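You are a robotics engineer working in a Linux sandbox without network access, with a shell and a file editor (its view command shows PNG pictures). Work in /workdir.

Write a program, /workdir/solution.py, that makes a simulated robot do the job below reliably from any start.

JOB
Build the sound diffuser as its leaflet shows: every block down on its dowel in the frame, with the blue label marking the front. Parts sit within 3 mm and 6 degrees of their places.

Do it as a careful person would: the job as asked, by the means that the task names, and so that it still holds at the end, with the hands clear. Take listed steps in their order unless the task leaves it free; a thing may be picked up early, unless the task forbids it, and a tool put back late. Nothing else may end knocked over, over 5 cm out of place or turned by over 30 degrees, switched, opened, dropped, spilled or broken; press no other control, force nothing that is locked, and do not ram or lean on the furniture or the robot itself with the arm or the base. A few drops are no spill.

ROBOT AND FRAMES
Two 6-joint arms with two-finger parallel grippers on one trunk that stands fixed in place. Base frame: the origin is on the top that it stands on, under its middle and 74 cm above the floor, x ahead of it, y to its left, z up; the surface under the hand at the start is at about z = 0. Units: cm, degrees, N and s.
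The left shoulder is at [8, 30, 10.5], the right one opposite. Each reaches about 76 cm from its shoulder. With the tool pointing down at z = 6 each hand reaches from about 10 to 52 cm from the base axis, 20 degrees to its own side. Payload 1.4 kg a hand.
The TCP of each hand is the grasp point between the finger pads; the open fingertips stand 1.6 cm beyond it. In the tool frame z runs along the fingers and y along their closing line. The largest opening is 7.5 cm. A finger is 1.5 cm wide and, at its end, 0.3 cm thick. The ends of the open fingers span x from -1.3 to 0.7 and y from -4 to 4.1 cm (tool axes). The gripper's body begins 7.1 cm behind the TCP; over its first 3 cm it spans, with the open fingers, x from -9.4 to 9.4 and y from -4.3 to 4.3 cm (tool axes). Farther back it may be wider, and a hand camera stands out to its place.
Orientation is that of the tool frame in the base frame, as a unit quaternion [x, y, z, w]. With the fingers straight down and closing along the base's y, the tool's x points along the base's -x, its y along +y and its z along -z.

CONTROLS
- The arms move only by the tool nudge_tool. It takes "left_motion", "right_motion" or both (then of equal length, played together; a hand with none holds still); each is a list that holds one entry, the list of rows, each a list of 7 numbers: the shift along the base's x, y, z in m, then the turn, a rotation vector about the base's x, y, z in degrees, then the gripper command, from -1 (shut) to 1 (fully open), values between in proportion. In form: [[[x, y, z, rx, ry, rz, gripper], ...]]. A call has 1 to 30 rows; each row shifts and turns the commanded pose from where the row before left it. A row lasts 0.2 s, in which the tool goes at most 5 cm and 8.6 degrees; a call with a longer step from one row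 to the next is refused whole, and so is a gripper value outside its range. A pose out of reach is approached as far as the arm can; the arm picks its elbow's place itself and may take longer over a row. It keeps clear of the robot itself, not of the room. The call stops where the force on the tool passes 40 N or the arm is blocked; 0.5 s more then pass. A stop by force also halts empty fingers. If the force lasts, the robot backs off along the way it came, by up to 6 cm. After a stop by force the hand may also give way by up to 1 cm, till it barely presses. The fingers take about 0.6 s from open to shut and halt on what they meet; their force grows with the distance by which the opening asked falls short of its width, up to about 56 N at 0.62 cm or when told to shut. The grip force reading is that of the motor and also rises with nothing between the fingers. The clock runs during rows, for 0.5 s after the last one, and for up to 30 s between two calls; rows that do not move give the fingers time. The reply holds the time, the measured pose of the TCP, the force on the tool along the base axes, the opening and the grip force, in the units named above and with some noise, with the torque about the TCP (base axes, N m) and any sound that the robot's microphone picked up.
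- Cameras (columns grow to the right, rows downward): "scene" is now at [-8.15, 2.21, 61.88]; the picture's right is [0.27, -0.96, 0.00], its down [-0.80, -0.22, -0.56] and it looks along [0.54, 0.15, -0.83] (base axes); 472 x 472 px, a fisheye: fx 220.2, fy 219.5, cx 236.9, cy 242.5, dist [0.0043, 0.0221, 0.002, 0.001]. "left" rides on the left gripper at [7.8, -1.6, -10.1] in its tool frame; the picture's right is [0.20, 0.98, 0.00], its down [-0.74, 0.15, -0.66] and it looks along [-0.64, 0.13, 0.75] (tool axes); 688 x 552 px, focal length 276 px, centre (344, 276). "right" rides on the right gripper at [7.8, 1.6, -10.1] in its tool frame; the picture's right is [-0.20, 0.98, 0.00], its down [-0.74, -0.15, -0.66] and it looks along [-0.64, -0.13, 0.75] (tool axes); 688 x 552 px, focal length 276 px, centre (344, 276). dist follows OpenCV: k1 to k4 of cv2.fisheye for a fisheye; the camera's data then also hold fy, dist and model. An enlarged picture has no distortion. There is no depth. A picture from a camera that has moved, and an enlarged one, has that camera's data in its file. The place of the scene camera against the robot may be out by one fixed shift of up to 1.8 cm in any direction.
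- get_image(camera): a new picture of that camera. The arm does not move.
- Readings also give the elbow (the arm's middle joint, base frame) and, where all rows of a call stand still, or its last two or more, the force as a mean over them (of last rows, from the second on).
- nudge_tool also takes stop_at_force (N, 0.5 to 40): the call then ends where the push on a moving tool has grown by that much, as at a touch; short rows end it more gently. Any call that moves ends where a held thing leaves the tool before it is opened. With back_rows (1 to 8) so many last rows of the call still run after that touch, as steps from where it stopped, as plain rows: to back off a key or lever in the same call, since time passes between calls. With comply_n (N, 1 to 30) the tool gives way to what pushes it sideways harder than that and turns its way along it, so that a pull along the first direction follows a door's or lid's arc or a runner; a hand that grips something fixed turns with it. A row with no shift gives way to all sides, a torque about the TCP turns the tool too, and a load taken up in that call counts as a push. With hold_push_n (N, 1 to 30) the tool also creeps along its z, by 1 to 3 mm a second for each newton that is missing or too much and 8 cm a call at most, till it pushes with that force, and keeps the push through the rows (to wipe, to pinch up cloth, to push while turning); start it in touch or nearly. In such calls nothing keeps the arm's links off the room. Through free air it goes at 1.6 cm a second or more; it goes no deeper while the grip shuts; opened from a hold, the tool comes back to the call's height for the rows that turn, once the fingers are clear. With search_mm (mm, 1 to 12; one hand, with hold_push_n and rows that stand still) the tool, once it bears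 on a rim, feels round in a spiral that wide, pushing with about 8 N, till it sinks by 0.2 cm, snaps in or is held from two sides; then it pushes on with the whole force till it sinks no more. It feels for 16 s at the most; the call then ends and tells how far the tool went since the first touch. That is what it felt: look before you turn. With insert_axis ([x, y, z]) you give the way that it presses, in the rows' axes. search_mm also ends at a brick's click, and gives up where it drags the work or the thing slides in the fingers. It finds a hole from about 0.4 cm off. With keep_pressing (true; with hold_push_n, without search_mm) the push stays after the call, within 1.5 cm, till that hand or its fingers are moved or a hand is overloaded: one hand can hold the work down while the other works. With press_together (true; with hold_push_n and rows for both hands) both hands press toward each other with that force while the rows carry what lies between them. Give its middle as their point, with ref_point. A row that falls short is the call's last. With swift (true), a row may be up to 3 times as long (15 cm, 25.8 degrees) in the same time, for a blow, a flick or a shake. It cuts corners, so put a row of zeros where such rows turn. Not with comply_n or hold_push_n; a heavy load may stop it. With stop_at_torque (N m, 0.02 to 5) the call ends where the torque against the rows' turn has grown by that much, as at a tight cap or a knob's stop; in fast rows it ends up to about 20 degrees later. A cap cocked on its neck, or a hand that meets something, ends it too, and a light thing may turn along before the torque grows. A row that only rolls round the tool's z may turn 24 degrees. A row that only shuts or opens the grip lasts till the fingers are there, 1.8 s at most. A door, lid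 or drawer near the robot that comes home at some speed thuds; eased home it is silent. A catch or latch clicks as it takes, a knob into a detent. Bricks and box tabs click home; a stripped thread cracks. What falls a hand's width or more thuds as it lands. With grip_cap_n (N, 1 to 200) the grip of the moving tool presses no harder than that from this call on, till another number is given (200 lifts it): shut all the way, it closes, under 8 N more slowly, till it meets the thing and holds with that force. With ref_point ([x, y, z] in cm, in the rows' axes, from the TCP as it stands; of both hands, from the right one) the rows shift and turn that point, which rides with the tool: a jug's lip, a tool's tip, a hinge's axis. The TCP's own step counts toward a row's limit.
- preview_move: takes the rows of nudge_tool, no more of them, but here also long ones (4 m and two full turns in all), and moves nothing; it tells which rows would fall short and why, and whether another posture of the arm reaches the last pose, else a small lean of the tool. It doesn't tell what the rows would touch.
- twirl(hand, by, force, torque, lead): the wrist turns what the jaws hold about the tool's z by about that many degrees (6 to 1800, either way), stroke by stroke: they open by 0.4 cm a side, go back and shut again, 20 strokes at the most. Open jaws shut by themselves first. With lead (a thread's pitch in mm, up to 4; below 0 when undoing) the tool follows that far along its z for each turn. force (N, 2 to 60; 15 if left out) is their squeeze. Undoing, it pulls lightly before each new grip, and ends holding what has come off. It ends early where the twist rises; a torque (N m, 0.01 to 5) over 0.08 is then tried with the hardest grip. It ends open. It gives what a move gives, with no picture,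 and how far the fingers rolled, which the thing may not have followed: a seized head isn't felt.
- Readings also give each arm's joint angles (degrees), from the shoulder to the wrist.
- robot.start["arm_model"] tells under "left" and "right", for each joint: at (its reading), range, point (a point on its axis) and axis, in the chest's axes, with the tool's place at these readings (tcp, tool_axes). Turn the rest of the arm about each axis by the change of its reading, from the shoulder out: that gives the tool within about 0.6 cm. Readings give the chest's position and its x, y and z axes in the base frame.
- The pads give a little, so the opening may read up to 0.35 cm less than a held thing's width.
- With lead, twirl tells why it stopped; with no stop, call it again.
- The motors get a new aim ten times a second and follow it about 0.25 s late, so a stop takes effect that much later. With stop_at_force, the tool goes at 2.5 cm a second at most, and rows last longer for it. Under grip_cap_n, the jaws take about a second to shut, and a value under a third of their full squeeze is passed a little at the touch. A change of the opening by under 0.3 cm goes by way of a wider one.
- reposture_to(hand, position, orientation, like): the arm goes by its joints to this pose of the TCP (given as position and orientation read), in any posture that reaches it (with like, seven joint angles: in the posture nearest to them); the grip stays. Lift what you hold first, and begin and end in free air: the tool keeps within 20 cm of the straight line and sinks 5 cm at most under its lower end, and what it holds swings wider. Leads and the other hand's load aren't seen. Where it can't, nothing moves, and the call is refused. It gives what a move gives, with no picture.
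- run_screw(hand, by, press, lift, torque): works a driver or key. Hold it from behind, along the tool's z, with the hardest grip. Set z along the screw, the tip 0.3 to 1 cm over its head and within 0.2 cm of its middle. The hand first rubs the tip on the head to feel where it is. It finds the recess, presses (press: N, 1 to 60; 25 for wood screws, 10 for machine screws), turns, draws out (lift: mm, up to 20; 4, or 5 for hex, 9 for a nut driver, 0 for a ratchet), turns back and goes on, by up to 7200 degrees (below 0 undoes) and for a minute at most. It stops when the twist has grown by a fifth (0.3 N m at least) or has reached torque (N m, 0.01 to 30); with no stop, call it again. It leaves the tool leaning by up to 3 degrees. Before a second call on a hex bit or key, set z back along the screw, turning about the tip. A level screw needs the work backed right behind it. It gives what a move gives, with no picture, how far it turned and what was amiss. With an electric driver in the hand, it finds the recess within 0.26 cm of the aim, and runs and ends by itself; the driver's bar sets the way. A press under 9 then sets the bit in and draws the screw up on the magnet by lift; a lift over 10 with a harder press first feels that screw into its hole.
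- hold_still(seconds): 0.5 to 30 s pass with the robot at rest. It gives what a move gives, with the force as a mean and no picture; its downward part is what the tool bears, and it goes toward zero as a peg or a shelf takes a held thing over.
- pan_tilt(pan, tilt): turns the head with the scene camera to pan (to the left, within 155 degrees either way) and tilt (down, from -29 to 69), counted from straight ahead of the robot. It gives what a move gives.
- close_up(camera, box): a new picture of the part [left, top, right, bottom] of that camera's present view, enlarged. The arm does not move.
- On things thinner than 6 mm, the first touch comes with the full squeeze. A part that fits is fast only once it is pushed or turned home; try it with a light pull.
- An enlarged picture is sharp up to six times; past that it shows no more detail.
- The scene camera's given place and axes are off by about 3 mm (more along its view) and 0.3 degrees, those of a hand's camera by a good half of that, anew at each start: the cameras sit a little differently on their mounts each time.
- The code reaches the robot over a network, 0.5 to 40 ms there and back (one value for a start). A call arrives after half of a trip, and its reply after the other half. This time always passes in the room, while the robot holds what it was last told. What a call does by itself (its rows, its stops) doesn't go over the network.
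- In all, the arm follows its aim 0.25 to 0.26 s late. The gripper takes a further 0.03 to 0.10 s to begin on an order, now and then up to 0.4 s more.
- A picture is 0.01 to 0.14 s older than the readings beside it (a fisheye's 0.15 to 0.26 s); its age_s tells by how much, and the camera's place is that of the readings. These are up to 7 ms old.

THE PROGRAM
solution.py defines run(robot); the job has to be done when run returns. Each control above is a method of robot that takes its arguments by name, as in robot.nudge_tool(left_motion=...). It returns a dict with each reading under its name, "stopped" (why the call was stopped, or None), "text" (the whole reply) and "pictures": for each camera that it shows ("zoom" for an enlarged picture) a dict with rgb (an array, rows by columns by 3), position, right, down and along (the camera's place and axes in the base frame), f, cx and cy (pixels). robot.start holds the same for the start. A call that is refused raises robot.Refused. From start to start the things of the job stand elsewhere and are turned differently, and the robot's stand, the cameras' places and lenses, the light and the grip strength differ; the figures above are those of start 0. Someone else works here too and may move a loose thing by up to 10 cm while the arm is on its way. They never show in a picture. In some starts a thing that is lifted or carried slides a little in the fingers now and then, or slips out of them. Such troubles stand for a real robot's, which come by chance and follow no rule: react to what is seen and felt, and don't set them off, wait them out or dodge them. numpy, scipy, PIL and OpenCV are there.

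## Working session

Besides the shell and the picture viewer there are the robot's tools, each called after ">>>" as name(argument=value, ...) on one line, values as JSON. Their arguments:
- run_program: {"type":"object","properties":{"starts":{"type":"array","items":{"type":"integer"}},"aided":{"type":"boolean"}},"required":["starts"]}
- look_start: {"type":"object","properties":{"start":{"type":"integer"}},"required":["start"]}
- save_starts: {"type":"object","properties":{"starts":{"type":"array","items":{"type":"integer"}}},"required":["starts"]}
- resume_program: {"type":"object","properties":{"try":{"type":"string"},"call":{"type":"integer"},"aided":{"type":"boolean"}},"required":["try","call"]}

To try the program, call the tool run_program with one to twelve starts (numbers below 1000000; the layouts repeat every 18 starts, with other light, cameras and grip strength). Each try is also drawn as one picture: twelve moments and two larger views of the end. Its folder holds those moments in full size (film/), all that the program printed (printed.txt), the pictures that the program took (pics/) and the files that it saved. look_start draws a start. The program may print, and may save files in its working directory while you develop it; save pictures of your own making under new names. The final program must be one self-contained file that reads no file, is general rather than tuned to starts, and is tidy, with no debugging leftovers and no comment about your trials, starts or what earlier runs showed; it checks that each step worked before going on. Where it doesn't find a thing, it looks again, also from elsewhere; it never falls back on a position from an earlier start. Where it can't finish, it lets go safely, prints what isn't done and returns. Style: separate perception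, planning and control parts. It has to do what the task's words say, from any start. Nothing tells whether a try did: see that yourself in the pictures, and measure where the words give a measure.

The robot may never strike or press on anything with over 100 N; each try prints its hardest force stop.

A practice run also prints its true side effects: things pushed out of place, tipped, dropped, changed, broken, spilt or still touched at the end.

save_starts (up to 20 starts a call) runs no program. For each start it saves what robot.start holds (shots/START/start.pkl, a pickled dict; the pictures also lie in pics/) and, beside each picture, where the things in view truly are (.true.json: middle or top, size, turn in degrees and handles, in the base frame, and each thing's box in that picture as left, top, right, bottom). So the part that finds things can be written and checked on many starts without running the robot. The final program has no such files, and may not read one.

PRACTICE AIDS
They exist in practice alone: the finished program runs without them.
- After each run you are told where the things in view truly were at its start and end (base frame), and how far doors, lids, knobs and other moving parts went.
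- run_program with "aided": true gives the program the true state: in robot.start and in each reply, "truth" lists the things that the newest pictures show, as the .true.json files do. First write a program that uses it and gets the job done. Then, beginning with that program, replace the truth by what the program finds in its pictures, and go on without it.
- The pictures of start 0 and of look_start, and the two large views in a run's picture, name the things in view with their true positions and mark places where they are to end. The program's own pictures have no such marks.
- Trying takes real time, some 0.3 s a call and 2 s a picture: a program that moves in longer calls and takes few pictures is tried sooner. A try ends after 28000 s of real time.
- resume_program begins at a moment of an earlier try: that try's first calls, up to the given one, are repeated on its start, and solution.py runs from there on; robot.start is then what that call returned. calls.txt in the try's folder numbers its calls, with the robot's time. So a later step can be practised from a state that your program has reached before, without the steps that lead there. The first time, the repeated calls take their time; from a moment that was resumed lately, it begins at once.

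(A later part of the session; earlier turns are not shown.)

```bash
cd /workdir && cat src/e_plan.py src/f_ctl.py
```

```text
# ======================================================================================
# Planning
# ======================================================================================

PAD = np.array([0.05, 0.0, 0.8])    # middle of the part of the pads that holds a block
PAD_DEPTH = 0.65                    # how far below the block's top that point grips
TILTS = range(-15, 50, 5)
OPENINGS = (6.0, 5.0)               # of the fingers on their way to a block
RELEASE_OPENING = 4.7
APPROACH = 4.0                      # height of the hand above its grasp when it takes aim
HOVER = 1.5                         # height of a carried block above its neighbours when it takes aim
MIN_MARGIN = 3.0                    # to the ends of the joints' ranges
MAST = Box(flat_pose(-1, 0, 32), np.array([4.5, 4.5, 32.0]))
PARKED = np.array([0.0, -32.0, 80.0, 15.0, 90.0, 0.0])


def raised(transform, height):
    return pose(transform[:3, :3], transform[:3, 3] + [0, 0, height])


def grasp_pose(box, closing, tilt, depth=PAD_DEPTH, slide=0.0):
    """The tool's pose, in the box's axes, that grips it from above across one of its axes."""
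    up = box.pose[2, :3]
    up = unit(up - closing * (up @ closing))
    rotation = np.c_[np.cross(closing, up), closing, up] @ turn([0, -tilt, 0]) @ TOOL_DOWN
    point = up * (np.min(box.half / (np.abs(up) + 1e-6)) - depth) + [0, 0, slide]
    return pose(rotation, point - rotation @ PAD)


SIDES = np.array([[0.0, 1, 0], [-1, 0, 0], [0, -1, 0], [1, 0, 0]])


def surrounding_top(world, cell):
    """Height of the highest thing at or next to a cell."""
    return max([DOWEL_TOP] + [box.pose[2, 3] + box.half[2] for other, box in world.seated.items()
                              if np.abs(np.subtract(other, cell)).max() == 1])


@dataclass
class Move:
    """One block taken up and put down by one hand; into a cell, or else onto the table."""
    arm: ArmModel
    block: Block
    grasp: np.ndarray       # the tool in the block's axes
    opening: float
    target: np.ndarray      # the block's pose at the end
    cell: tuple
    cost: float


class Space:
    """Tells how well an arm, with what it holds, keeps clear of a set of things."""

    def __init__(self, world, arm, boxes):
        self.arm, self.room = arm, world.room
        boxes = boxes + [world.leaflet, MAST]
        self.centres = np.array([box.pose[:3, 3] for box in boxes])
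        self.rotations = np.array([box.pose[:3, :3] for box in boxes])
        self.halves = np.array([box.half for box in boxes])

    def to_boxes(self, points, chosen=slice(None)):
        beyond = np.abs((points - self.centres[chosen, None]) @ self.rotations[chosen]) - self.halves[chosen, None]
        return np.sqrt((np.maximum(beyond, 0) ** 2).sum(axis=2)) + np.minimum(beyond.max(axis=2), 0)

    def gap(self, spheres):
        """The least distance of the spheres from the things, the walls and the clutter; 4 at the most."""
        points, radii = spheres[:, :3], spheres[:, 3]
        middle = points.mean(axis=0)
        near = self.to_boxes(middle[None])[:, 0] < np.max(np.linalg.norm(points - middle, axis=1) + radii) + 4
        distances = np.vstack([self.to_boxes(points, near), *self.room.distances(points)])
        return min(4.0, float(np.min(distances - radii)))

    def load_gap(self, box):
        points = apply(box.pose, face_points(box.half, np.linspace(-1, 1, 4))[0])
        return self.gap(np.c_[points, np.zeros(len(points))])

    def clearance(self, tool, opening, load=None):
        joints = self.arm.joints(tool)
        if joints is None:
            return -9.0
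        hand = self.arm.spheres(tool, opening)
        shoulder, elbow, end, motor, _ = self.arm.skeleton(joints)
        spheres = np.vstack([hand, [[*motor, 5.0], [*end, 5.5]]])
        gaps = [self.gap(spheres), 3 * np.min(spheres[:, 2] - spheres[:, 3]),
                np.min(box_along(shoulder, elbow, 3.2).distance(hand[:, :3]) - hand[:, 3])]
        if load is not None:
            box = Box(tool @ load.pose, load.half)
            gaps += [self.load_gap(box) - 0.3, box.corners()[:, 2].min()]
        return float(min(gaps))

    def strain(self, tool, rise, opening):
        """The cost of working at a pose and straight above it; None if that can't be done."""
        margin = min(self.arm.margin(raised(tool, -0.5)), self.arm.margin(raised(tool, rise)))
        if margin < MIN_MARGIN:
            return None
        gap = self.clearance(tool, opening)
        if gap >= 0:
            gap = min(gap, self.clearance(raised(tool, rise), opening))
        return None if gap < 0 else 8 / margin + 0.6 / (gap + 0.15)

    def lifted(self, tool, height):
        """A pose above this one, leaning outward or drawn in as little as the arm's reach allows."""
        heading = np.radians(self.arm.heading_to(tool[:3, 3]))
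        out, side = np.array([np.cos(heading), np.sin(heading), 0]), np.array([np.sin(heading), -np.cos(heading), 0])
        for lean in range(0, 65, 5):
            above = moved(raised(tool, max(0, height - tool[2, 3])), -0.05 * lean * out, lean * side)
            if self.arm.margin(above) >= MIN_MARGIN:
                return above
        return tool

    def path(self, start, goal, opening, load=None):
        """Poses that lead from start to goal, no higher than it takes to keep clear; None if none do."""
        ends = np.array([start[:3, 3], goal[:3, 3]])
        at_ends = np.array([self.clearance(tool, opening, load) for tool in (start, goal)])
        best, best_slack = None, -0.8
        for height in (0, 8, 11, 14, 17, 20, 23, 27, 32):
            stops = [self.arm.joints(t) for t in (start, self.lifted(start, height), self.lifted(goal, height), goal)]
            if any(stop is None for stop in stops):
                continue
            poses = [self.arm.tool(joints) for a, b in zip(stops, stops[1:])
                     for joints in np.linspace(a, b, int(np.abs(b - a).max() / 2) + 2)[1:]]
            slack = np.inf
            for tool in poses:
                wanted = min(1.5, *(at_ends - 0.2 + 0.1 * np.linalg.norm((ends - tool[:3, 3])[:, :2], axis=1)))
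                slack = min(slack, self.clearance(tool, opening, load) - wanted)
                if slack < best_slack:
                    break
            if slack >= 0:
                return poses
            if slack > best_slack:
                best, best_slack = poses, slack
        return best


class Planner:
    """Chooses which hand takes which block to where, and how it grips."""

    def __init__(self, world, arms):
        self.world, self.arms = world, arms
        self.setbacks = []      # (hand, tool pose) where a grasp or a fit went wrong

    def space(self, arm, without=None):
        boxes = self.world.assembly() + self.world.loose_boxes(without) + [a.pedestal() for a in self.arms]
        return Space(self.world, arm, boxes)

    def distrust(self, arm, tool):
        errors = (difference(tool, other) for hand, other in self.setbacks if hand == arm.hand)
        return sum(3.0 for error in errors if length(error[:3]) < 2 and length(error[3:]) < 25)

    def pick(self, space, block, grasp):
        """Cost and opening of one way to take a block; None if it can't be done."""
        tool = block.pose @ grasp
        ways = [(space.strain(tool, APPROACH, opening), opening) for opening in OPENINGS]
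        return min([(cost + 0.5 * (OPENINGS[0] - opening) + self.distrust(space.arm, tool), opening)
                    for cost, opening in ways if cost is not None], default=None)

    def picks(self, arm, block, tilts=TILTS):
        """For each tilt, the best way (cost, opening, grasp) to take a standing block."""
        space, best = self.space(arm, block), {}
        for tilt, side in itertools.product(tilts, SIDES):
            grasp = grasp_pose(block_box(block.kind, np.eye(4)), side, tilt)
            way = self.pick(space, block, grasp)
            if way and (tilt not in best or way[0] < best[tilt][0]):
                best[tilt] = (*way, grasp)
        return best

    def fittings(self, arm, kind):
        """For each tilt, the best way (cost, cell, tool pose) to put a block of this kind into the frame."""
        space, best = self.space(arm), {}
        for cell, tilt, side in itertools.product(self.world.open_cells(kind), TILTS, SIDES):
            tool = self.world.frame @ seat(cell, kind) @ grasp_pose(block_box(kind, np.eye(4)), side, tilt)
            cost = space.strain(tool, surrounding_top(self.world, cell) + HOVER - FLOOR, RELEASE_OPENING)
            if cost is not None:
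                cost += ((tilt - 10) / 20) ** 2 + self.distrust(arm, tool)
                if tilt not in best or cost < best[tilt][0]:
                    best[tilt] = (cost, cell, tool)
        return best

    def direct_moves(self, block, fittings):
        for arm in self.arms:
            for tilt, (cost, opening, grasp) in self.picks(arm, block, fittings[arm]).items():
                more, cell, tool = fittings[arm][tilt]
                yield Move(arm, block, grasp, opening, tool @ inverse(grasp), cell, cost + more)

    def free_spots(self, block):
        """Places on the table with room around them, the roomiest first."""
        space = self.space(self.arms[0], block)
        points = np.c_[GRID[::4, ::4].reshape(-1, 2), np.ones(GRID[::4, ::4, 0].size)]
        points = points[(points[:, 0] > 8) & (np.linalg.norm(points - self.world.frame[:3, 3], axis=1) < 42)]
        room = np.vstack([space.to_boxes(points), *self.world.room.distances(points)]).min(axis=0)
        spots = []
        for index in np.argsort(-room):
            if room[index] > 4.2 and all(length(points[index, :2] - spot) > 3.5 for spot in spots):
                spots.append(points[index, :2])
        return spots

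    def set_down(self, block, picks, there):
        """The best move that stands a block at another place on the table."""
        moves = []
        for arm in self.arms:
            for tilt, (more, _, release) in self.picks(arm, there, picks[arm]).items():
                cost, opening, grasp = picks[arm][tilt]
                moves.append(Move(arm, block, grasp, opening, there.pose @ release @ inverse(grasp), None, cost + more))
        return cheapest(moves)

    def relays(self, block, fittings):
        """Moves that stand a block where a hand can take it on to the frame."""
        picks = {arm: self.picks(arm, block) for arm in self.arms}
        givers, takers = ([arm for arm in self.arms if ways[arm]] for ways in (picks, fittings))
        if not givers or not takers:
            return
        after = Planner(replace(self.world, loose=[b for b in self.world.loose if b is not block]), self.arms)
        spots = [spot for spot in self.free_spots(block)
                 if all(any(16 < length(spot - arm.base[:2]) < 48 for arm in arms) for arms in (givers, takers))]
        for spot in spots[:6]:
            there = Block(block.kind, flat_pose(*spot, HEIGHTS[block.kind] / 2, givers[0].heading_to(spot)))
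            first, second = after.set_down(block, picks, there), cheapest(after.direct_moves(there, fittings))
            if first and second:
                yield replace(first, cost=first.cost + second.cost)

    def next_move(self, kind):
        blocks = [block for block in self.world.loose if block.kind == kind]
        standing = [block for block in blocks if lean_of(block.pose) < 20]
        fittings = {arm: self.fittings(arm, kind) for arm in self.arms}
        moves = [move for block in standing for move in self.direct_moves(block, fittings)]
        if not moves or cheapest(moves).cost > 8:
            moves += [move for block in standing for move in self.relays(block, fittings)]
        return cheapest(moves)

    def viewpoints(self, arm):
        """A few unlike poses from which the hand's camera sees the frame."""
        space, centre, poses = self.space(arm), self.world.frame[:3, 3], []
        heading = arm.heading_to(centre)
        for swivel, tilts in ((0, (20, 30, 40)), (50, (10, 20, 30)), (-50, (10, 20, 30)), (0, (0, 5, 10))):
            options = (tool_pose(centre + turn([0, 0, heading]) @ [-back, 0, height], heading + swivel, tilt)
                       for back in (0, 4, 8, 12) for height in (11, 15) for tilt in tilts)
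            poses += itertools.islice((tool for tool in options if arm.margin(tool) > 6
                                       and space.clearance(tool, OPENINGS[0]) > 3), 1)
        return poses


def cheapest(moves):
    return min(moves, key=lambda move: move.cost, default=None)


# ======================================================================================
# Control
# ======================================================================================

class Setback(Exception):
    """A step did not work out; the table has to be looked at anew."""


class Arm:
    """Moves one arm and reads its camera. Poses are true ones, as far as the arm's model knows."""
    ROW = np.array([2.6, 6.5])      # the longest shift and turn of one row
    MAX_ROWS = 30

    def __init__(self, robot, hand):
        self.robot, self.hand, self.model = robot, hand, ArmModel(robot.start, hand)
        self.picture = robot.start["pictures"][hand]
        self.gain = colour_gain(self.picture["rgb"])
        self.note(robot.start)
        self.command, self.grip = self.reading, self.opening

    def note(self, reply):
        self.reading, self.opening = self.model.read(reply), reply[self.hand + "_opening"]
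        self.force = np.array(reply.get(self.hand + "_mean force", reply[self.hand + "_wrist_force"]))
        self.joints = np.array(reply[self.hand + "_joint angles"])[Kinematics.JOINTS]

    @property
    def tool(self):
        return self.model.true_pose(self.reading)

    def play(self, commands, **options):
        """Runs one row for each commanded pose. Returns why the robot stopped, or None."""
        for first in range(0, len(commands), self.MAX_ROWS):
            poses = [self.command] + commands[first:first + self.MAX_ROWS]
            rows = [np.r_[difference(b, a) / [100, 100, 100, 1, 1, 1], 2 * self.grip / FULL_OPENING - 1].tolist()
                    for a, b in zip(poses, poses[1:])]
            reply = self.robot.nudge_tool(**{self.hand + "_motion": [rows]}, **options)
            self.note(reply)
            stopped = reply["stopped"] or next((text for key, text in reply.items() if "out of reach" in key), None)
            self.command = self.reading if stopped else poses[-1]
            if stopped:
                return stopped
        return None

    def glide(self, commands, pace=1.0, rest=2, **options):
        """Goes smoothly through commanded poses, then rests for some rows."""
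        poses = [self.command] + list(commands)
        steps = np.array([difference(b, a) for a, b in zip(poses, poses[1:])])
        marks = np.r_[0, np.cumsum((np.linalg.norm(steps.reshape(-1, 2, 3), axis=2) / self.ROW).max(axis=1) + 1e-6)]
        count = int(marks[-1] / pace) + (4 if marks[-1] > pace else 1)
        speed = np.minimum(1, (np.minimum(np.arange(count), np.arange(count)[::-1]) + 1) / 3)
        rows = []
        for place in np.interp(marks[-1] * np.cumsum(speed) / speed.sum(), marks, np.arange(len(marks))):
            index = min(int(place), len(steps) - 1)
            rows.append(moved(poses[index], *np.split((place - index) * steps[index], 2)))
        return self.play(rows + [poses[-1]] * rest, **options)

    def follow(self, tools, pace=1.0, rest=2):
        stopped = self.glide([self.model.reading_for(tool) for tool in tools], pace, rest)
        if stopped:
            raise Setback(f"the {self.hand} arm was stopped: {stopped}")

    def shift(self, shift, spin=(0, 0, 0), about=None, pace=0.3, rest=2, **options):
        """Moves the commanded pose on from where it is, turning about a point near the tool."""
        lever = np.zeros(3) if about is None else self.tool[:3, 3] - about
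        return self.glide([moved(self.command, shift + turn(spin) @ lever - lever, spin)], pace, rest, **options)

    def settle_at(self, tool, tolerance=0.15):
        """Makes up for the distance by which the soft joints rest off their command."""
        for _ in range(3):
            error = difference(tool, self.tool)
            if length(error[:3]) < tolerance and length(error[3:]) < 1.0:
                return
            self.shift(np.clip(0.8 * error[:3], -0.6, 0.6), np.clip(0.6 * error[3:], -2, 2))

    def set_fingers(self, opening, rows=3):
        self.grip = opening
        self.play([self.command] * rows)

    def look(self, point=None, zoom=2.0):
        """A view from the hand, enlarged around a point if one is given, with the gripper masked out."""
        if point is None:
            picture = self.robot.get_image(camera=self.hand)["pictures"][self.hand]
        else:
            whole = View(self.picture, self.model.camera(self.reading), self.gain)
            half = whole.size / zoom / 2
            middle = np.clip(whole.project(point), half, whole.size - half)
            box = [int(v) for v in np.r_[middle - half, middle + half]]
            picture = self.robot.close_up(camera=self.hand, box=box)["pictures"]["zoom"]
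        self.reading = camera_pose(picture) @ inverse(self.model.mount)
        view = View(picture, self.model.camera(self.reading), self.gain)
        tool = self.tool
        for corners in (finger_corners(self.opening, -1), finger_corners(self.opening, 1), GRIPPER_BODY.corners()):
            view.paint(view.usable, apply(tool, corners), 0, grow=round(view.f / 70))
        return view


class Head:
    """The scene camera. It sees sharply only through enlarged pictures, which are stitched together."""

    def __init__(self, robot):
        self.robot, self.lens = robot, robot.start["pictures"]["scene"]
        self.pose, self.correction, self.gain = camera_pose(self.lens), np.eye(4), None

    def face(self, pan, tilt=55.0):
        self.robot.pan_tilt(pan=float(pan), tilt=tilt)
        self.robot.hold_still(seconds=0.5)
        self.correction = np.eye(4)

    def enlarge(self, low, high):
        lens = self.lens
        window = np.array(list(itertools.product(*np.linspace(low, high, 5).T)))
        matrix = np.array([[lens["f"], 0, lens["cx"]], [0, lens.get("fy", lens["f"]), lens["cy"]], [0, 0, 1]])
        pixels = cv2.fisheye.distortPoints(window[None], matrix, np.array(lens["dist"]))[0]
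        pixels = np.clip(pixels, 0, lens["rgb"].shape[1::-1])
        box = [int(v) for v in np.r_[np.floor(pixels.min(axis=0)), np.ceil(pixels.max(axis=0))]]
        return self.robot.close_up(camera="scene", box=box)["pictures"]["zoom"]

    def look(self, points=None, tile=0.62):
        """A view that holds these points, or else all of the table before the robot."""
        low, high = np.array([-0.92, -0.61]), np.array([0.92, 0.61])
        if points is not None:
            local = apply(inverse(self.pose), points)
            flat = np.clip(local[:, :2] / local[:, 2:], -1.3, 1.3)
            low, high = flat.min(axis=0) - 0.02, flat.max(axis=0) + 0.02
        counts = np.ceil((high - low) / tile).astype(int)
        size = (high - low) / counts
        picture = stitch([self.enlarge(low + size * index - 0.01, low + size * index + size + 0.01)
                          for index in np.ndindex(*counts)])
        if points is None:
            self.gain = colour_gain(picture["rgb"])
        self.pose = self.correction @ camera_pose(picture)
        return View(picture, self.pose, self.gain)

    def level(self, view, frame):
        """Corrects the camera's place so that the frame lies flat on the table; returns the frame's pose."""
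        level = flat_pose(*frame[:2, 3], 0, yaw_of(frame))
        self.correction = level @ inverse(frame) @ self.correction
        self.pose = view.pose = level @ inverse(frame) @ view.pose
        return level
```

```bash
cd /workdir && cat dev/exp1.py dev/harness.py dev/show.py dev/util.py dev/t_see.py dev/t_plan.py; ls runs/008_start18 runs/008_start18/film; ls runs/007_start19 runs/007_start19/pics
```

```text
AIM=[0.5,0.5,0.3,1,1,3]
class Job:
    def __init__(self,robot):
        self.robot=robot;self.head=Head(robot);self.arms={h:Arm(robot,h) for h in('left','right')};self.world=World()
        self.planner=Planner(self.world,[a.model for a in self.arms.values()])
    def survey(self):
        w=self.world
        for a in self.arms.values():a.follow([a.model.tool(q) for q in np.linspace(a.joints,PARKED,30)],rest=0)
        self.head.face(15);v=self.head.look();w.frame=self.head.level(v,find_frame(v))
        c,w.pattern=find_panel(v);w.leaflet=leaflet_box(v,c);w.room=Room(v,[])
        find_blocks(v,w,lambda c:(w.room.distances(c)[0]>2)&(w.leaflet.distance(c)>1)&(c[:,0]>4)&(np.linalg.norm(c-w.frame[:3,3],axis=1)<55))
        w.room=Room(v,w.assembly()+w.loose_boxes());dev('blocks',len(w.loose),w.frame[:3,3],yaw_of(w.frame))
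    def travel(self,a,goal,block=None,load=None,rest=2):
        a.follow(self.planner.space(a.model,block).path(a.tool,goal,max(a.opening,a.grip),load)+[goal],rest=rest)
    def park(self,a):self.travel(a,a.model.tool(PARKED),rest=0)
    def calibrate(self,a):
        w=self.world;a.grip=6
        for i,T in enumerate(self.planner.viewpoints(a.model)):
            self.travel(a,T);v=a.look()
            f=fit_pose(v,frame_shape(w.seated),w.frame,[1,1,.6,2.5,2.5,2.5] if i==0 else [.5,.5,.4,1.5,1.5,1.5],w.loose_boxes(),pivot=pose(position=v.eye))
            cam=w.frame@inverse(f.pose)@v.pose;dev('cal',a.hand,round(f.support,2),difference(cam,v.pose))
            if f.support>.55:a.model.learn(a.reading,cam)
        dev('errors',a.model.errors);self.park(a)
    def pick(self,a,m):
        w=self.world;a.grip=m.opening;b=m.block
        self.travel(a,raised(b.pose@m.grasp,APPROACH))
        others=w.assembly()+w.loose_boxes(b)
        seen,q=judge_block(a.look(),b.kind,b.pose,AIM,others);dev('aim',round(q,2),difference(seen.pose,b.pose))
        a.follow([raised(seen.pose@m.grasp,2.2),seen.pose@m.grasp],pace=.35);a.settle_at(seen.pose@m.grasp)
        s2,q=judge_block(a.look(seen.pose[:3,3]),b.kind,seen.pose,[.2,.2,.2,1,1,1],others);dev('at',round(q,2),difference(s2.pose,seen.pose),difference(s2.pose@m.grasp,a.tool))
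        a.settle_at(s2.pose@m.grasp);a.set_fingers(0);dev('closed',a.opening)
        a.shift([0,0,APPROACH],pace=.5,rest=0)
    def measure(self,a,m,zoom=True,search=False):
        w=self.world;b=m.block;h=HEIGHTS[b.kind]
        v=a.look(apply(a.tool@self.held,[0,0,-h/4]) if zoom else None)
        blk=a.tool@self.held
        f=fit_pose(v,block_shape(b.kind),blk,[.3,.15,.3,1,4,1],[Box(self.seen@x.pose,x.half) for x in frame_boxes()+list(w.seated.values())],pivot=a.tool@flat_pose(*PAD),search=search)
        blk=f.pose;dh=difference(inverse(a.tool)@blk,self.held);self.held=inverse(a.tool)@blk
        g=fit_pose(v,frame_shape(w.seated),self.seen,[.3,.3,.2,.6,.6,1] if search else [.15,.15,.1,.4,.4,.4],w.loose_boxes(b)+[block_box(b.kind,blk)],pivot=pose(position=m.target[:3,3]))
        dg=difference(g.pose,self.seen);self.seen=g.pose
        goal=self.seen@inverse(w.frame)@m.target@flat_pose(0,0,-h/2);foot=blk@flat_pose(0,0,-h/2)
        e=difference(goal,foot);self.foot=foot[:3,3]
        dev('  e',e,'sup',round(f.support,2),round(g.support,2),g.count,'dh',dh,'dg',dg,'F',a.force,'cmd',difference(a.command,a.reading)[:3])
        return e
    def place(self,a,m):
        w=self.world;b=m.block;self.held=inverse(m.grasp);self.seen=w.frame
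        top=surrounding_top(w,m.cell)-FLOOR
        self.travel(a,raised(m.target@m.grasp,top+HOVER),b,block_box(b.kind,self.held))
        e=self.measure(a,m,False,True)
        self.insert(a,m,e,top)
        a.set_fingers(RELEASE_OPENING);e=self.measure(a,m)
        a.shift([0,0,4],pace=.5,rest=0)
        w.loose.remove(b);w.seated[m.cell]=block_box(b.kind,seat(m.cell,b.kind))
    def insert(self,a,m,e,top):
        for i in range(8):
            k=1 if i==0 else .7
            a.shift(k*(e[:3]+[0,0,top+.25]),k*e[3:],about=self.foot);e=self.measure(a,m)
            if length(e[:2])<.05 and length(e[3:])<1:break
        dev(' down')
        for i in range(12):
            d=min(.6 if i==0 else 1.,-e[2]+.2);z=e[2]
            a.shift([.5*e[0],.5*e[1],-d],.3*e[3:],about=self.foot,pace=.1);e=self.measure(a,m)
            if e[2]>-.1 or difference(a.command,a.reading)[2]<-1:break
def main(robot):
    j=Job(robot);j.survey()
    for a in j.arms.values():j.calibrate(a)
    for kind in KINDS[:2]:
        while j.world.open_cells(kind):
            m=j.planner.next_move(kind);a=j.arms[m.arm.hand];T=m.target@m.grasp
            dev('MOVE',a.hand,kind,m.block.pose[:2,3],m.cell,'tilt',round(np.degrees(np.arcsin(-T[2,0]))),'head',round(wrap(yaw_of(T)+180)))
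            j.pick(a,m)
            if m.cell:j.place(a,m)
            else:
                j.travel(a,raised(T,4),m.block,block_box(kind,inverse(m.grasp)));a.follow([T],pace=.3);a.set_fingers(5.5);a.shift([0,0,4]);m.block.pose=m.target
            j.park(a)
        j.head.look(j.world.assembly()[0].corners()+[0,0,1])
run=harness(main)

import pickle, time, traceback
np.set_printoptions(suppress=True,precision=2,linewidth=200)
class Log:
    def __init__(s,robot):
        s.r=robot;s.start=robot.start;s.Refused=robot.Refused;s.log=[('start',{},s.strip(robot.start))]
    def strip(s,r):
        d=dict(r);d['pictures']={c:{k:v for k,v in p.items() if k!='rgb'} for c,p in r.get('pictures',{}).items()};d['fits']=[];return d
    def __getattr__(s,n):
        def f(**k):
            r=getattr(s.r,n)(**k); s.log.append((n,k,s.strip(r)))
            odd={a:b for a,b in r.items() if not(a.startswith(('left_','right_','chest','head')) or 'allow' in a or a in('t','text','pictures','truth','taken','zoom')) and b is not None}
            if odd and n!='close_up':dev('ODD',odd)
            return r
        return f
    def save(s): pickle.dump(s.log,open('log.pkl','wb'))
LOG=None;DEVF=None
def dev(*a):
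    print(len(LOG.log)-1,*a,file=DEVF,flush=True)
_fit_pose=fit_pose
def fit_pose(view,shape,guess,spread,blockers=(),pivot=None,search=True):
    f=_fit_pose(view,shape,guess,spread,blockers,pivot,search)
    if LOG:LOG.log[-1][2]['fits'].append(dict(cam=view.pose,boxes=[(b.pose,b.half) for b in shape.boxes],guess=guess,pose=f.pose,support=f.support,count=f.count,spread=spread,pivot=pivot,gain=view.gain,blockers=[(b.pose,b.half) for b in blockers] if view.size[0]==688 else []))
    return f
def harness(main):
    def run(robot):
        global LOG,DEVF
        LOG=Log(robot);DEVF=open('dev.txt','w');t0=time.time()
        try:main(LOG)
        except Exception:dev(traceback.format_exc());print('CRASH',traceback.format_exc()[-300:])
        finally:LOG.save();dev('real time',round(time.time()-t0),'cpu',round(time.process_time()))
    return run
# show.py run cols scale [-n] call... : pictures of these calls with the fits drawn
import sys;sys.path.insert(0,'dev')
from util import *
from lib import *
run,cols,sc=sys.argv[1],int(sys.argv[2]),float(sys.argv[3]);log=load(run);ims=[];plain='-n' in sys.argv
for i in map(int,[a for a in sys.argv[4:] if a!='-n']):
    while not log[i][2]['pictures']:i-=1
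    r=log[i][2];p=pic(list(r['pictures'].values())[0]);im=cv2.resize(p['rgb'][:,:,::-1],None,fx=sc,fy=sc,interpolation=cv2.INTER_CUBIC if sc>1 else cv2.INTER_AREA)
    im=(255*(im/255)**.8).astype(np.uint8)
    for f in ([] if plain else r['fits']):
        v=View(p,f['cam'],np.ones(3));B=[Box(f['pose']@a,b) for a,b in f['boxes']]
        X=Shape.of(np.vstack([b.edges() for b in B]),B,.3).points;ok=v.sees(X,B,-.01)&v.sees(X,[Box(*b) for b in f['blockers']])
        for u in v.project(X[ok]):cv2.circle(im,tuple(((u+.5)*sc-.5).round().astype(int)),1,(0,255,0) if len(B)>1 else (255,0,255),-1)
    cv2.putText(im,str(i),(3,14),0,.5,(0,255,255));ims.append(im)
H=max(i.shape[0] for i in ims);W=max(i.shape[1] for i in ims);o=np.zeros(((len(ims)+cols-1)//cols*H,cols*W,3),np.uint8)
for k,i in enumerate(ims):o[k//cols*H:k//cols*H+i.shape[0],k%cols*W:k%cols*W+i.shape[1]]=i
cv2.imwrite('v/a.png',o)
import numpy as np, pickle, glob, cv2, json, os
from scipy.spatial.transform import Rotation as Rot
np.set_printoptions(suppress=True,linewidth=200,precision=3)
def load(run):
    log=pickle.load(open(run+'/log.pkl','rb'))
    files=sorted(glob.glob(run+'/pics/*.png'),key=lambda f:int(os.path.basename(f).split('_')[0]))
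    first=[f for f in files if os.path.basename(f).startswith('000_')]
    rest=[f for f in files if f not in first]
    for c,p in log[0][2]['pictures'].items():
        p['file']=run+f'/pics/000_{c}.png'
    k=0
    for n,a,r in log[1:]:
        for c,p in r['pictures'].items():
            if k<len(rest): p['file']=rest[k]
            k+=1
    return log
def pic(p):
    p=dict(p);p['rgb']=cv2.imread(p['file'])[:,:,::-1].copy();return p
import sys,time;sys.path.insert(0,'dev')
from util import load,pic
from lib import *
import pickle
np.set_printoptions(suppress=True,precision=2,linewidth=200)
for run in sys.argv[1:]:
    log=load(run);S=log[0][2];t0=time.time()
    p=stitch([pic(r['pictures']['zoom']) for n,k,r in log if n=='close_up'][:6]);v=View(p,camera_pose(p),colour_gain(p['rgb']))
    w=World();F=find_frame(v);w.frame=flat_pose(*F[:2,3],0,yaw_of(F));v.pose=w.frame@inverse(F)@v.pose
    print(run,F[:3,3],turn_vector(F),S['truth'][0]['centre'])
    c,w.pattern=find_panel(v);w.leaflet=leaflet_box(v,c);print('/'.join(''.join('corb'[w.pattern[i,j]] for i in range(5)) for j in(3,2,1,0)),apply(w.leaflet.pose,[-15,0,-15]),yaw_of(w.leaflet.pose),time.time()-t0)
    w.room=Room(v,[])
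    find_blocks(v,w,lambda c:(w.room.distances(c)[0]>2)&(w.leaflet.distance(c)>1)&(c[:,0]>4)&(np.linalg.norm(c-w.frame[:3,3],axis=1)<55))
    print(len(w.loose),np.array([b.q for b in w.loose]),w.rej,time.time()-t0)
    E=[]
    for t in S['truth'][1:]:
        b=min(w.loose,key=lambda b:length(b.pose[:3,3]-t['centre']));E.append([*(b.pose[:3,3]-t['centre']),wrap(yaw_of(b.pose)-t['yaw'],90)])
    print(np.mean(E,0),np.abs(E-np.mean(E,0)).max(0))
    w.room=Room(v,w.assembly()+w.loose_boxes())
    im=v.rgb[:,:,::-1].copy()
    for b in w.assembly()+w.loose_boxes():
        for e in v.project(b.edges()):cv2.line(im,tuple(e[0].round().astype(int)),tuple(e[1].round().astype(int)),(0,255,0))
    for m,col in((w.room.to_clutter==0,(255,0,255)),(w.room.to_edge==.5,(0,0,255))):
        for u in v.project(np.c_[GRID[m],np.zeros(m.sum())]):cv2.circle(im,tuple(u.astype(int)),1,col)
    pal=np.array([[120,200,230],[0,120,255],[0,0,200],[0,0,0],[0,130,0],[255,0,0],[255,255,255],[128,128,128]],np.uint8)
    cv2.imwrite('v/a.png',cv2.resize(np.hstack([im,pal[v.colours]]),None,fx=.72,fy=.72,interpolation=cv2.INTER_AREA))
import sys,time;sys.path.insert(0,'dev')
from util import load,pic
from lib import *
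np.set_printoptions(suppress=True,precision=1,linewidth=200)
def world_of(run):
    log=load(run);S=log[0][2]
    p=stitch([pic(r['pictures']['zoom']) for n,k,r in log if n=='close_up'][:6]);v=View(p,camera_pose(p),colour_gain(p['rgb']))
    w=World();F=find_frame(v);w.frame=flat_pose(*F[:2,3],0,yaw_of(F));v.pose=w.frame@inverse(F)@v.pose
    c,w.pattern=find_panel(v);w.leaflet=leaflet_box(v,c);w.room=Room(v,[])
    find_blocks(v,w,lambda c:(w.room.distances(c)[0]>2)&(w.leaflet.distance(c)>1)&(c[:,0]>4)&(np.linalg.norm(c-w.frame[:3,3],axis=1)<55))
    w.room=Room(v,w.assembly()+w.loose_boxes());return w,S
def simulate(w,S,verbose=False):
    arms=[ArmModel(S,h) for h in('left','right')];P=Planner(w,arms);t0=time.time();o=[]
    for kind in KINDS:
        while w.open_cells(kind):
            m=P.next_move(kind)
            if m is None: o.append(f'STUCK{[b.pose[:2,3] for b in w.loose if b.kind==kind]}');break
            a=m.arm;T0=raised(m.block.pose@m.grasp,APPROACH);T1=m.target@m.grasp;rise=surrounding_top(w,m.cell)+HOVER-FLOOR if m.cell else APPROACH
            p1=P.space(a).path(a.tool(PARKED),T0,m.opening);p2=P.space(a,m.block).path(T0,raised(T1,rise),3.8,block_box(m.block.kind,inverse(m.grasp)))
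            if m.cell:w.loose.remove(m.block);w.seated[m.cell]=block_box(kind,seat(m.cell,kind))
            else:m.block.pose=m.target
            p3=P.space(a).path(raised(T1,3),a.tool(PARKED),4.7)
            o.append(f"{a.hand[0]}{'corb'[m.block.kind]}{''.join(map(str,m.cell)) if m.cell else '>>'}/{np.degrees(np.arcsin(-T1[2,0])):.0f}/{m.cost:.0f}"+''.join(f'!{i}' for i,p in enumerate((p1,p2,p3)) if p is None))
            if len(o)>50:break
    print(' '.join(o),f'{time.time()-t0:.0f}s')
if __name__=='__main__':
    for run in sys.argv[1:]:simulate(*world_of(run))
runs/008_start18:
calls.txt
dev.txt
film
film.png
log.pkl
pics
printed.txt
solution.py

runs/008_start18/film:
00_0s.png
01_31s.png
02_64s.png
03_92s.png
04_118s.png
05_148s.png
06_187s.png
07_238s.png
08_298s.png
09_373s.png
10_462s.png
11_550s.png
runs/007_start19:
film
film.png
pics
printed.txt
solution.py

runs/007_start19/pics:
000_left.json
000_left.png
000_right.json
000_right.png
000_scene.json
000_scene.png
```

```bash
cd /workdir && tail -40 runs/008_start18/dev.txt | cut -c1-200; cat runs/008_start18/printed.txt | head -30; nproc; free -g
```

```text
288  down
290   e [ 0.27 -0.08 -2.38  0.58 -0.73  0.64] sup 0.99 0.61 339 dh [-0.   -0.    0.    0.01 -0.06  0.06] dg [-0.   -0.05 -0.02  0.45 -0.13  0.18] F [ 1.08 -0.21  0.72] cmd [-0.01 -0.05 -0.11]
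292   e [ 0.07 -0.06 -1.43  0.85 -0.54  0.34] sup 0.94 0.57 323 dh [ 0.01  0.    0.    0.04  0.12 -0.02] dg [-0.05 -0.08 -0.    0.27 -0.   -0.22] F [-0.1  -0.17  0.95] cmd [-0.05  0.   -0.19]
294   e [-0.14 -0.05 -0.46  0.75 -0.35 -0.14] sup 0.96 0.58 304 dh [ 0.    0.    0.   -0.02  0.03 -0.07] dg [-0.05 -0.04 -0.02 -0.12 -0.15 -0.38] F [-0.02  0.42  1.24] cmd [-0.2   0.01 -0.19]
296   e [-0.26 -0.05  0.23 -0.59  1.22 -0.96] sup 0.97 0.66 307 dh [-0.04  0.02  0.03 -0.38 -0.35 -0.4 ] dg [-0.1  -0.02  0.14 -0.89  0.64 -0.3 ] F [4.04 0.64 5.85] cmd [-0.24  0.02 -0.17]
298   e [-0.22 -0.04  0.24 -0.61 -0.12 -0.68] sup 0.99 0.65 309 dh [-0.01 -0.01  0.02  0.21  1.36  0.28] dg [ 0.02 -0.    0.04 -0.17 -0.02 -0.04] F [0.04 0.26 0.24] cmd [-0.27  0.01 -0.2 ]
300 MOVE left 1 [39.05 -3.77] (3, 3) tilt 20 head -4
303 aim 0.9 [ 0.13 -0.3  -0.11 -0.45  0.12  0.68]
308 at 0.74 [ 0.02  0.03  0.19 -0.13 -0.04 -0.1 ] [-0.04  0.06  0.3  -0.16  0.03  0.02]
312 closed 3.63
315   e [ 0.32  0.05 -3.78  0.13 -2.56  0.99] sup 0.93 0.74 766 dh [0.07 0.05 0.26 0.13 1.47 0.08] dg [ 0.08  0.04 -0.01 -0.11 -0.11  0.35] F [ 3.92 -1.94  0.45] cmd [0.1  0.01 0.22]
317   e [-0.1  -0.23 -3.06  0.03 -0.27 -0.55] sup 0.87 0.67 436 dh [ 0.02 -0.01 -0.04  0.17 -0.1  -0.13] dg [-0.02 -0.17 -0.02 -0.2  -0.12 -0.54] F [ 3.95 -1.24  0.1 ] cmd [ 0.01 -0.03  0.28]
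319   e [-0.03 -0.09 -3.08  0.11 -0.21 -0.55] sup 0.87 0.65 433 dh [ 0.   -0.   -0.   -0.02 -0.02  0.02] dg [-0.01 -0.04 -0.02  0.06 -0.02  0.02] F [ 3.57 -1.38  0.03] cmd [ 0.01 -0.02  0.27]
321   e [-0.01  0.02 -3.09  0.16  0.44 -0.12] sup 0.81 0.64 405 dh [ 0.   -0.01 -0.02  0.13 -0.18  0.1 ] dg [ 0.03  0.07 -0.01  0.09 -0.01  0.17] F [ 3.17 -1.14  0.44] cmd [-0.01 -0.06  0.27]
321  down
323   e [-0.01  0.02 -2.56  0.22  0.29 -0.35] sup 0.82 0.63 408 dh [-0.    0.01  0.02 -0.    0.23 -0.21] dg [-0.04 -0.01 -0.   -0.04  0.06 -0.05] F [ 3.33 -1.6   0.66] cmd [ 0.05 -0.04  0.19]
325   e [-0.06  0.05 -1.95  0.35  0.57 -0.4 ] sup 0.87 0.64 403 dh [ 0.01 -0.   -0.01  0.07 -0.11 -0.08] dg [-0.    0.01 -0.07  0.02  0.09 -0.03] F [-1.52  0.3   0.6 ] cmd [ 0.01 -0.02 -0.12]
327   e [-0.18  0.13 -0.88  0.7   0.13 -0.  ] sup 0.9 0.67 399 dh [ 0.01 -0.01 -0.01  0.17  0.23  0.01] dg [-0.13  0.    0.09  0.19 -0.27  0.3 ] F [0.13 0.29 1.07] cmd [-0.03  0.03 -0.14]
329   e [-0.22  0.1   0.06  0.54  0.44  0.05] sup 0.96 0.65 397 dh [ 0.01 -0.   -0.03 -0.05 -0.27 -0.03] dg [-0.02  0.    0.    0.02  0.   -0.  ] F [-0.77  0.69  0.58] cmd [-0.14  0.05 -0.18]
331   e [-0.44  0.02  0.22 -0.44  2.85 -0.17] sup 0.7 0.66 386 dh [-0.2   0.01  0.09 -1.14 -2.28  0.21] dg [ 0.   -0.    0.01 -0.06 -0.07  0.08] F [ 0.95 -0.21  1.65] cmd [-0.03 -0.01 -0.04]
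333 MOVE left 1 [47.32  3.15] (1, 1) tilt 20 head -4
336 aim 0.93 [ 0.06 -0.22 -0.32 -0.05  0.13  1.5 ]
341 at 0.87 [ 0.01  0.02  0.2  -0.29  0.03  0.09] [-0.11  0.05  0.07 -0.06  0.18 -0.  ]
342 closed 3.66
345   e [ 0.19 -0.23 -6.15 -0.28 -2.55 -0.79] sup 0.82 0.77 976 dh [ 0.05  0.03 -0.08  0.12  1.62 -0.28] dg [ 0.04 -0.06  0.06 -0.19 -0.25 -0.06] F [ 2.51 -0.82  0.84] cmd [-0.05 -0.13  0.16]
347   e [ 0.07 -0.04 -5.18  0.84 -0.25 -0.11] sup 0.82 0.64 611 dh [ 0.01  0.   -0.04  0.41 -0.16  0.02] dg [ 0.03 -0.12 -0.06  0.31 -0.38 -0.3 ] F [ 3.07 -0.21  0.54] cmd [-0.04 -0.08  0.16]
349   e [ 0.09  0.06 -5.18  0.79 -0.42  0.22] sup 0.81 0.62 612 dh [-0.    0.    0.    0.02  0.14  0.17] dg [ 0.    0.03 -0.05  0.1   0.   -0.03] F [-1.23  0.68 -0.7 ] cmd [ 0.   -0.08  0.11]
351   e [ 0.09  0.2  -5.1   0.45 -0.28  0.53] sup 0.84 0.63 616 dh [-0.    0.   -0.    0.02  0.07 -0.03] dg [ 0.03  0.05  0.01 -0.   -0.03  0.07] F [-0.14  0.56 -0.46] cmd [0.04 0.03 0.08]
353   e [ 0.    0.08 -5.   -0.01  0.07  0.35] sup 0.85 0.64 598 dh [ 0.    0.   -0.   -0.05 -0.16 -0.07] dg [-0.03  0.    0.03  0.   -0.01  0.02] F [2.15 0.24 0.09] cmd [0.05 0.06 0.12]
355   e [ 0.01  0.09 -5.01  0.04 -0.18  0.4 ] sup 0.78 0.65 597 dh [-0.   -0.   -0.    0.05  0.23  0.02] dg [ 0.01  0.01 -0.02  0.04 -0.01  0.02] F [ 0.45  0.33 -0.41] cmd [0.04 0.11 0.17]
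357   e [ 0.    0.05 -5.09  0.03 -0.02  0.15] sup 0.8 0.64 598 dh [ 0.   -0.01 -0.01  0.1   0.03  0.05] dg [ 0.05  0.03  0.02 -0.03 -0.02  0.06] F [ 2.5  -0.04  0.16] cmd [0.   0.1  0.11]
357  down
359   e [-0.11  0.06 -4.63  0.06  0.33  0.05] sup 0.84 0.61 592 dh [-0.    0.    0.   -0.08 -0.07 -0.06] dg [-0.01  0.04 -0.05  0.02  0.09  0.08] F [ 0.57 -0.42  1.28] cmd [-0.07  0.1   0.01]
361   e [ 0.12  0.02 -3.6   0.24 -0.22 -0.19] sup 0.79 0.63 553 dh [ 0.    0.01 -0.03  0.01  0.42 -0.38] dg [ 0.05  0.03  0.01  0.08 -0.05  0.13] F [ 1.77 -0.24  1.18] cmd [0.04 0.06 0.06]
363   e [ 0.    0.02 -2.68 -0.    0.71 -0.11] sup 0.74 0.67 500 dh [ 0.01 -0.    0.   -0.29 -0.65  0.16] dg [-0.01  0.03 -0.03 -0.    0.07  0.11] F [-0.08  0.07  1.28] cmd [ 0.03  0.06 -0.01]
365   e [-0.01  0.02 -1.66  0.07  0.82 -0.23] sup 0.82 0.65 469 dh [-0.    0.    0.    0.03 -0.09 -0.12] dg [-0.02 -0.02  0.01 -0.01  0.02 -0.05] F [-0.05  0.29  0.72] cmd [0.06 0.09 0.  ]
367   e [-0.07  0.01 -0.71 -0.31  0.36 -0.05] sup 0.82 0.6 477 dh [-0.01  0.01  0.02  0.06  0.35  0.28] dg [-0.05  0.04  0.03 -0.18  0.42 -0.04] F [-0.39 -0.12  1.28] cmd [ 0.01  0.06 -0.1 ]
369   e [-0.11  0.    0.   -0.17  0.8   0.2 ] sup 0.76 0.61 421 dh [-0.03  0.    0.04  0.21 -0.33  0.13] dg [-0.01 -0.05 -0.07 -0.06  0.07 -0.02] F [-0.06 -0.08 10.75] cmd [ 0.02  0.11 -0.25]
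371   e [-0.02  0.02  0.01 -0.01 -0.67  0.08] sup 0.76 0.61 414 dh [ 0.04 -0.02  0.02 -0.05  1.47 -0.2 ] dg [ 0.01 -0.08  0.08  0.16 -0.13 -0.03] F [-0.41  0.14  0.29] cmd [ 0.03  0.18 -0.36]
374 real time 552 cpu 26
2
               total        used        free      shared  buff/cache   available
Mem:               3           0           3           0           0           3
Swap:              0           0           0
```

View /workdir/runs/008_start18/film.png

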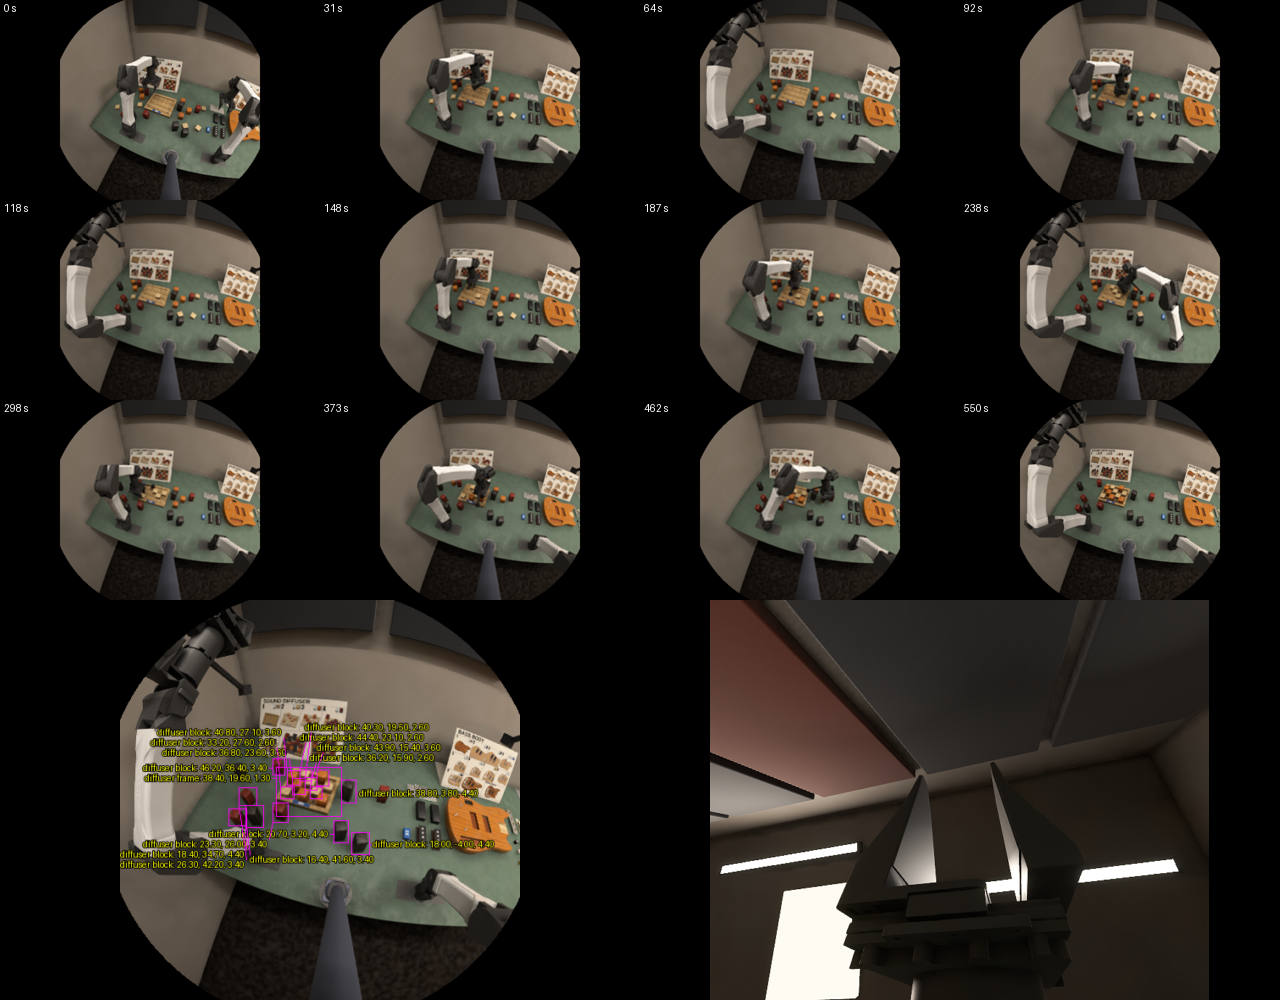

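```bash
cd /workdir && python3 dev/show.py runs/008_start18 3 0.75 145 147 169 345 357 369
```

```text
(no output)
```

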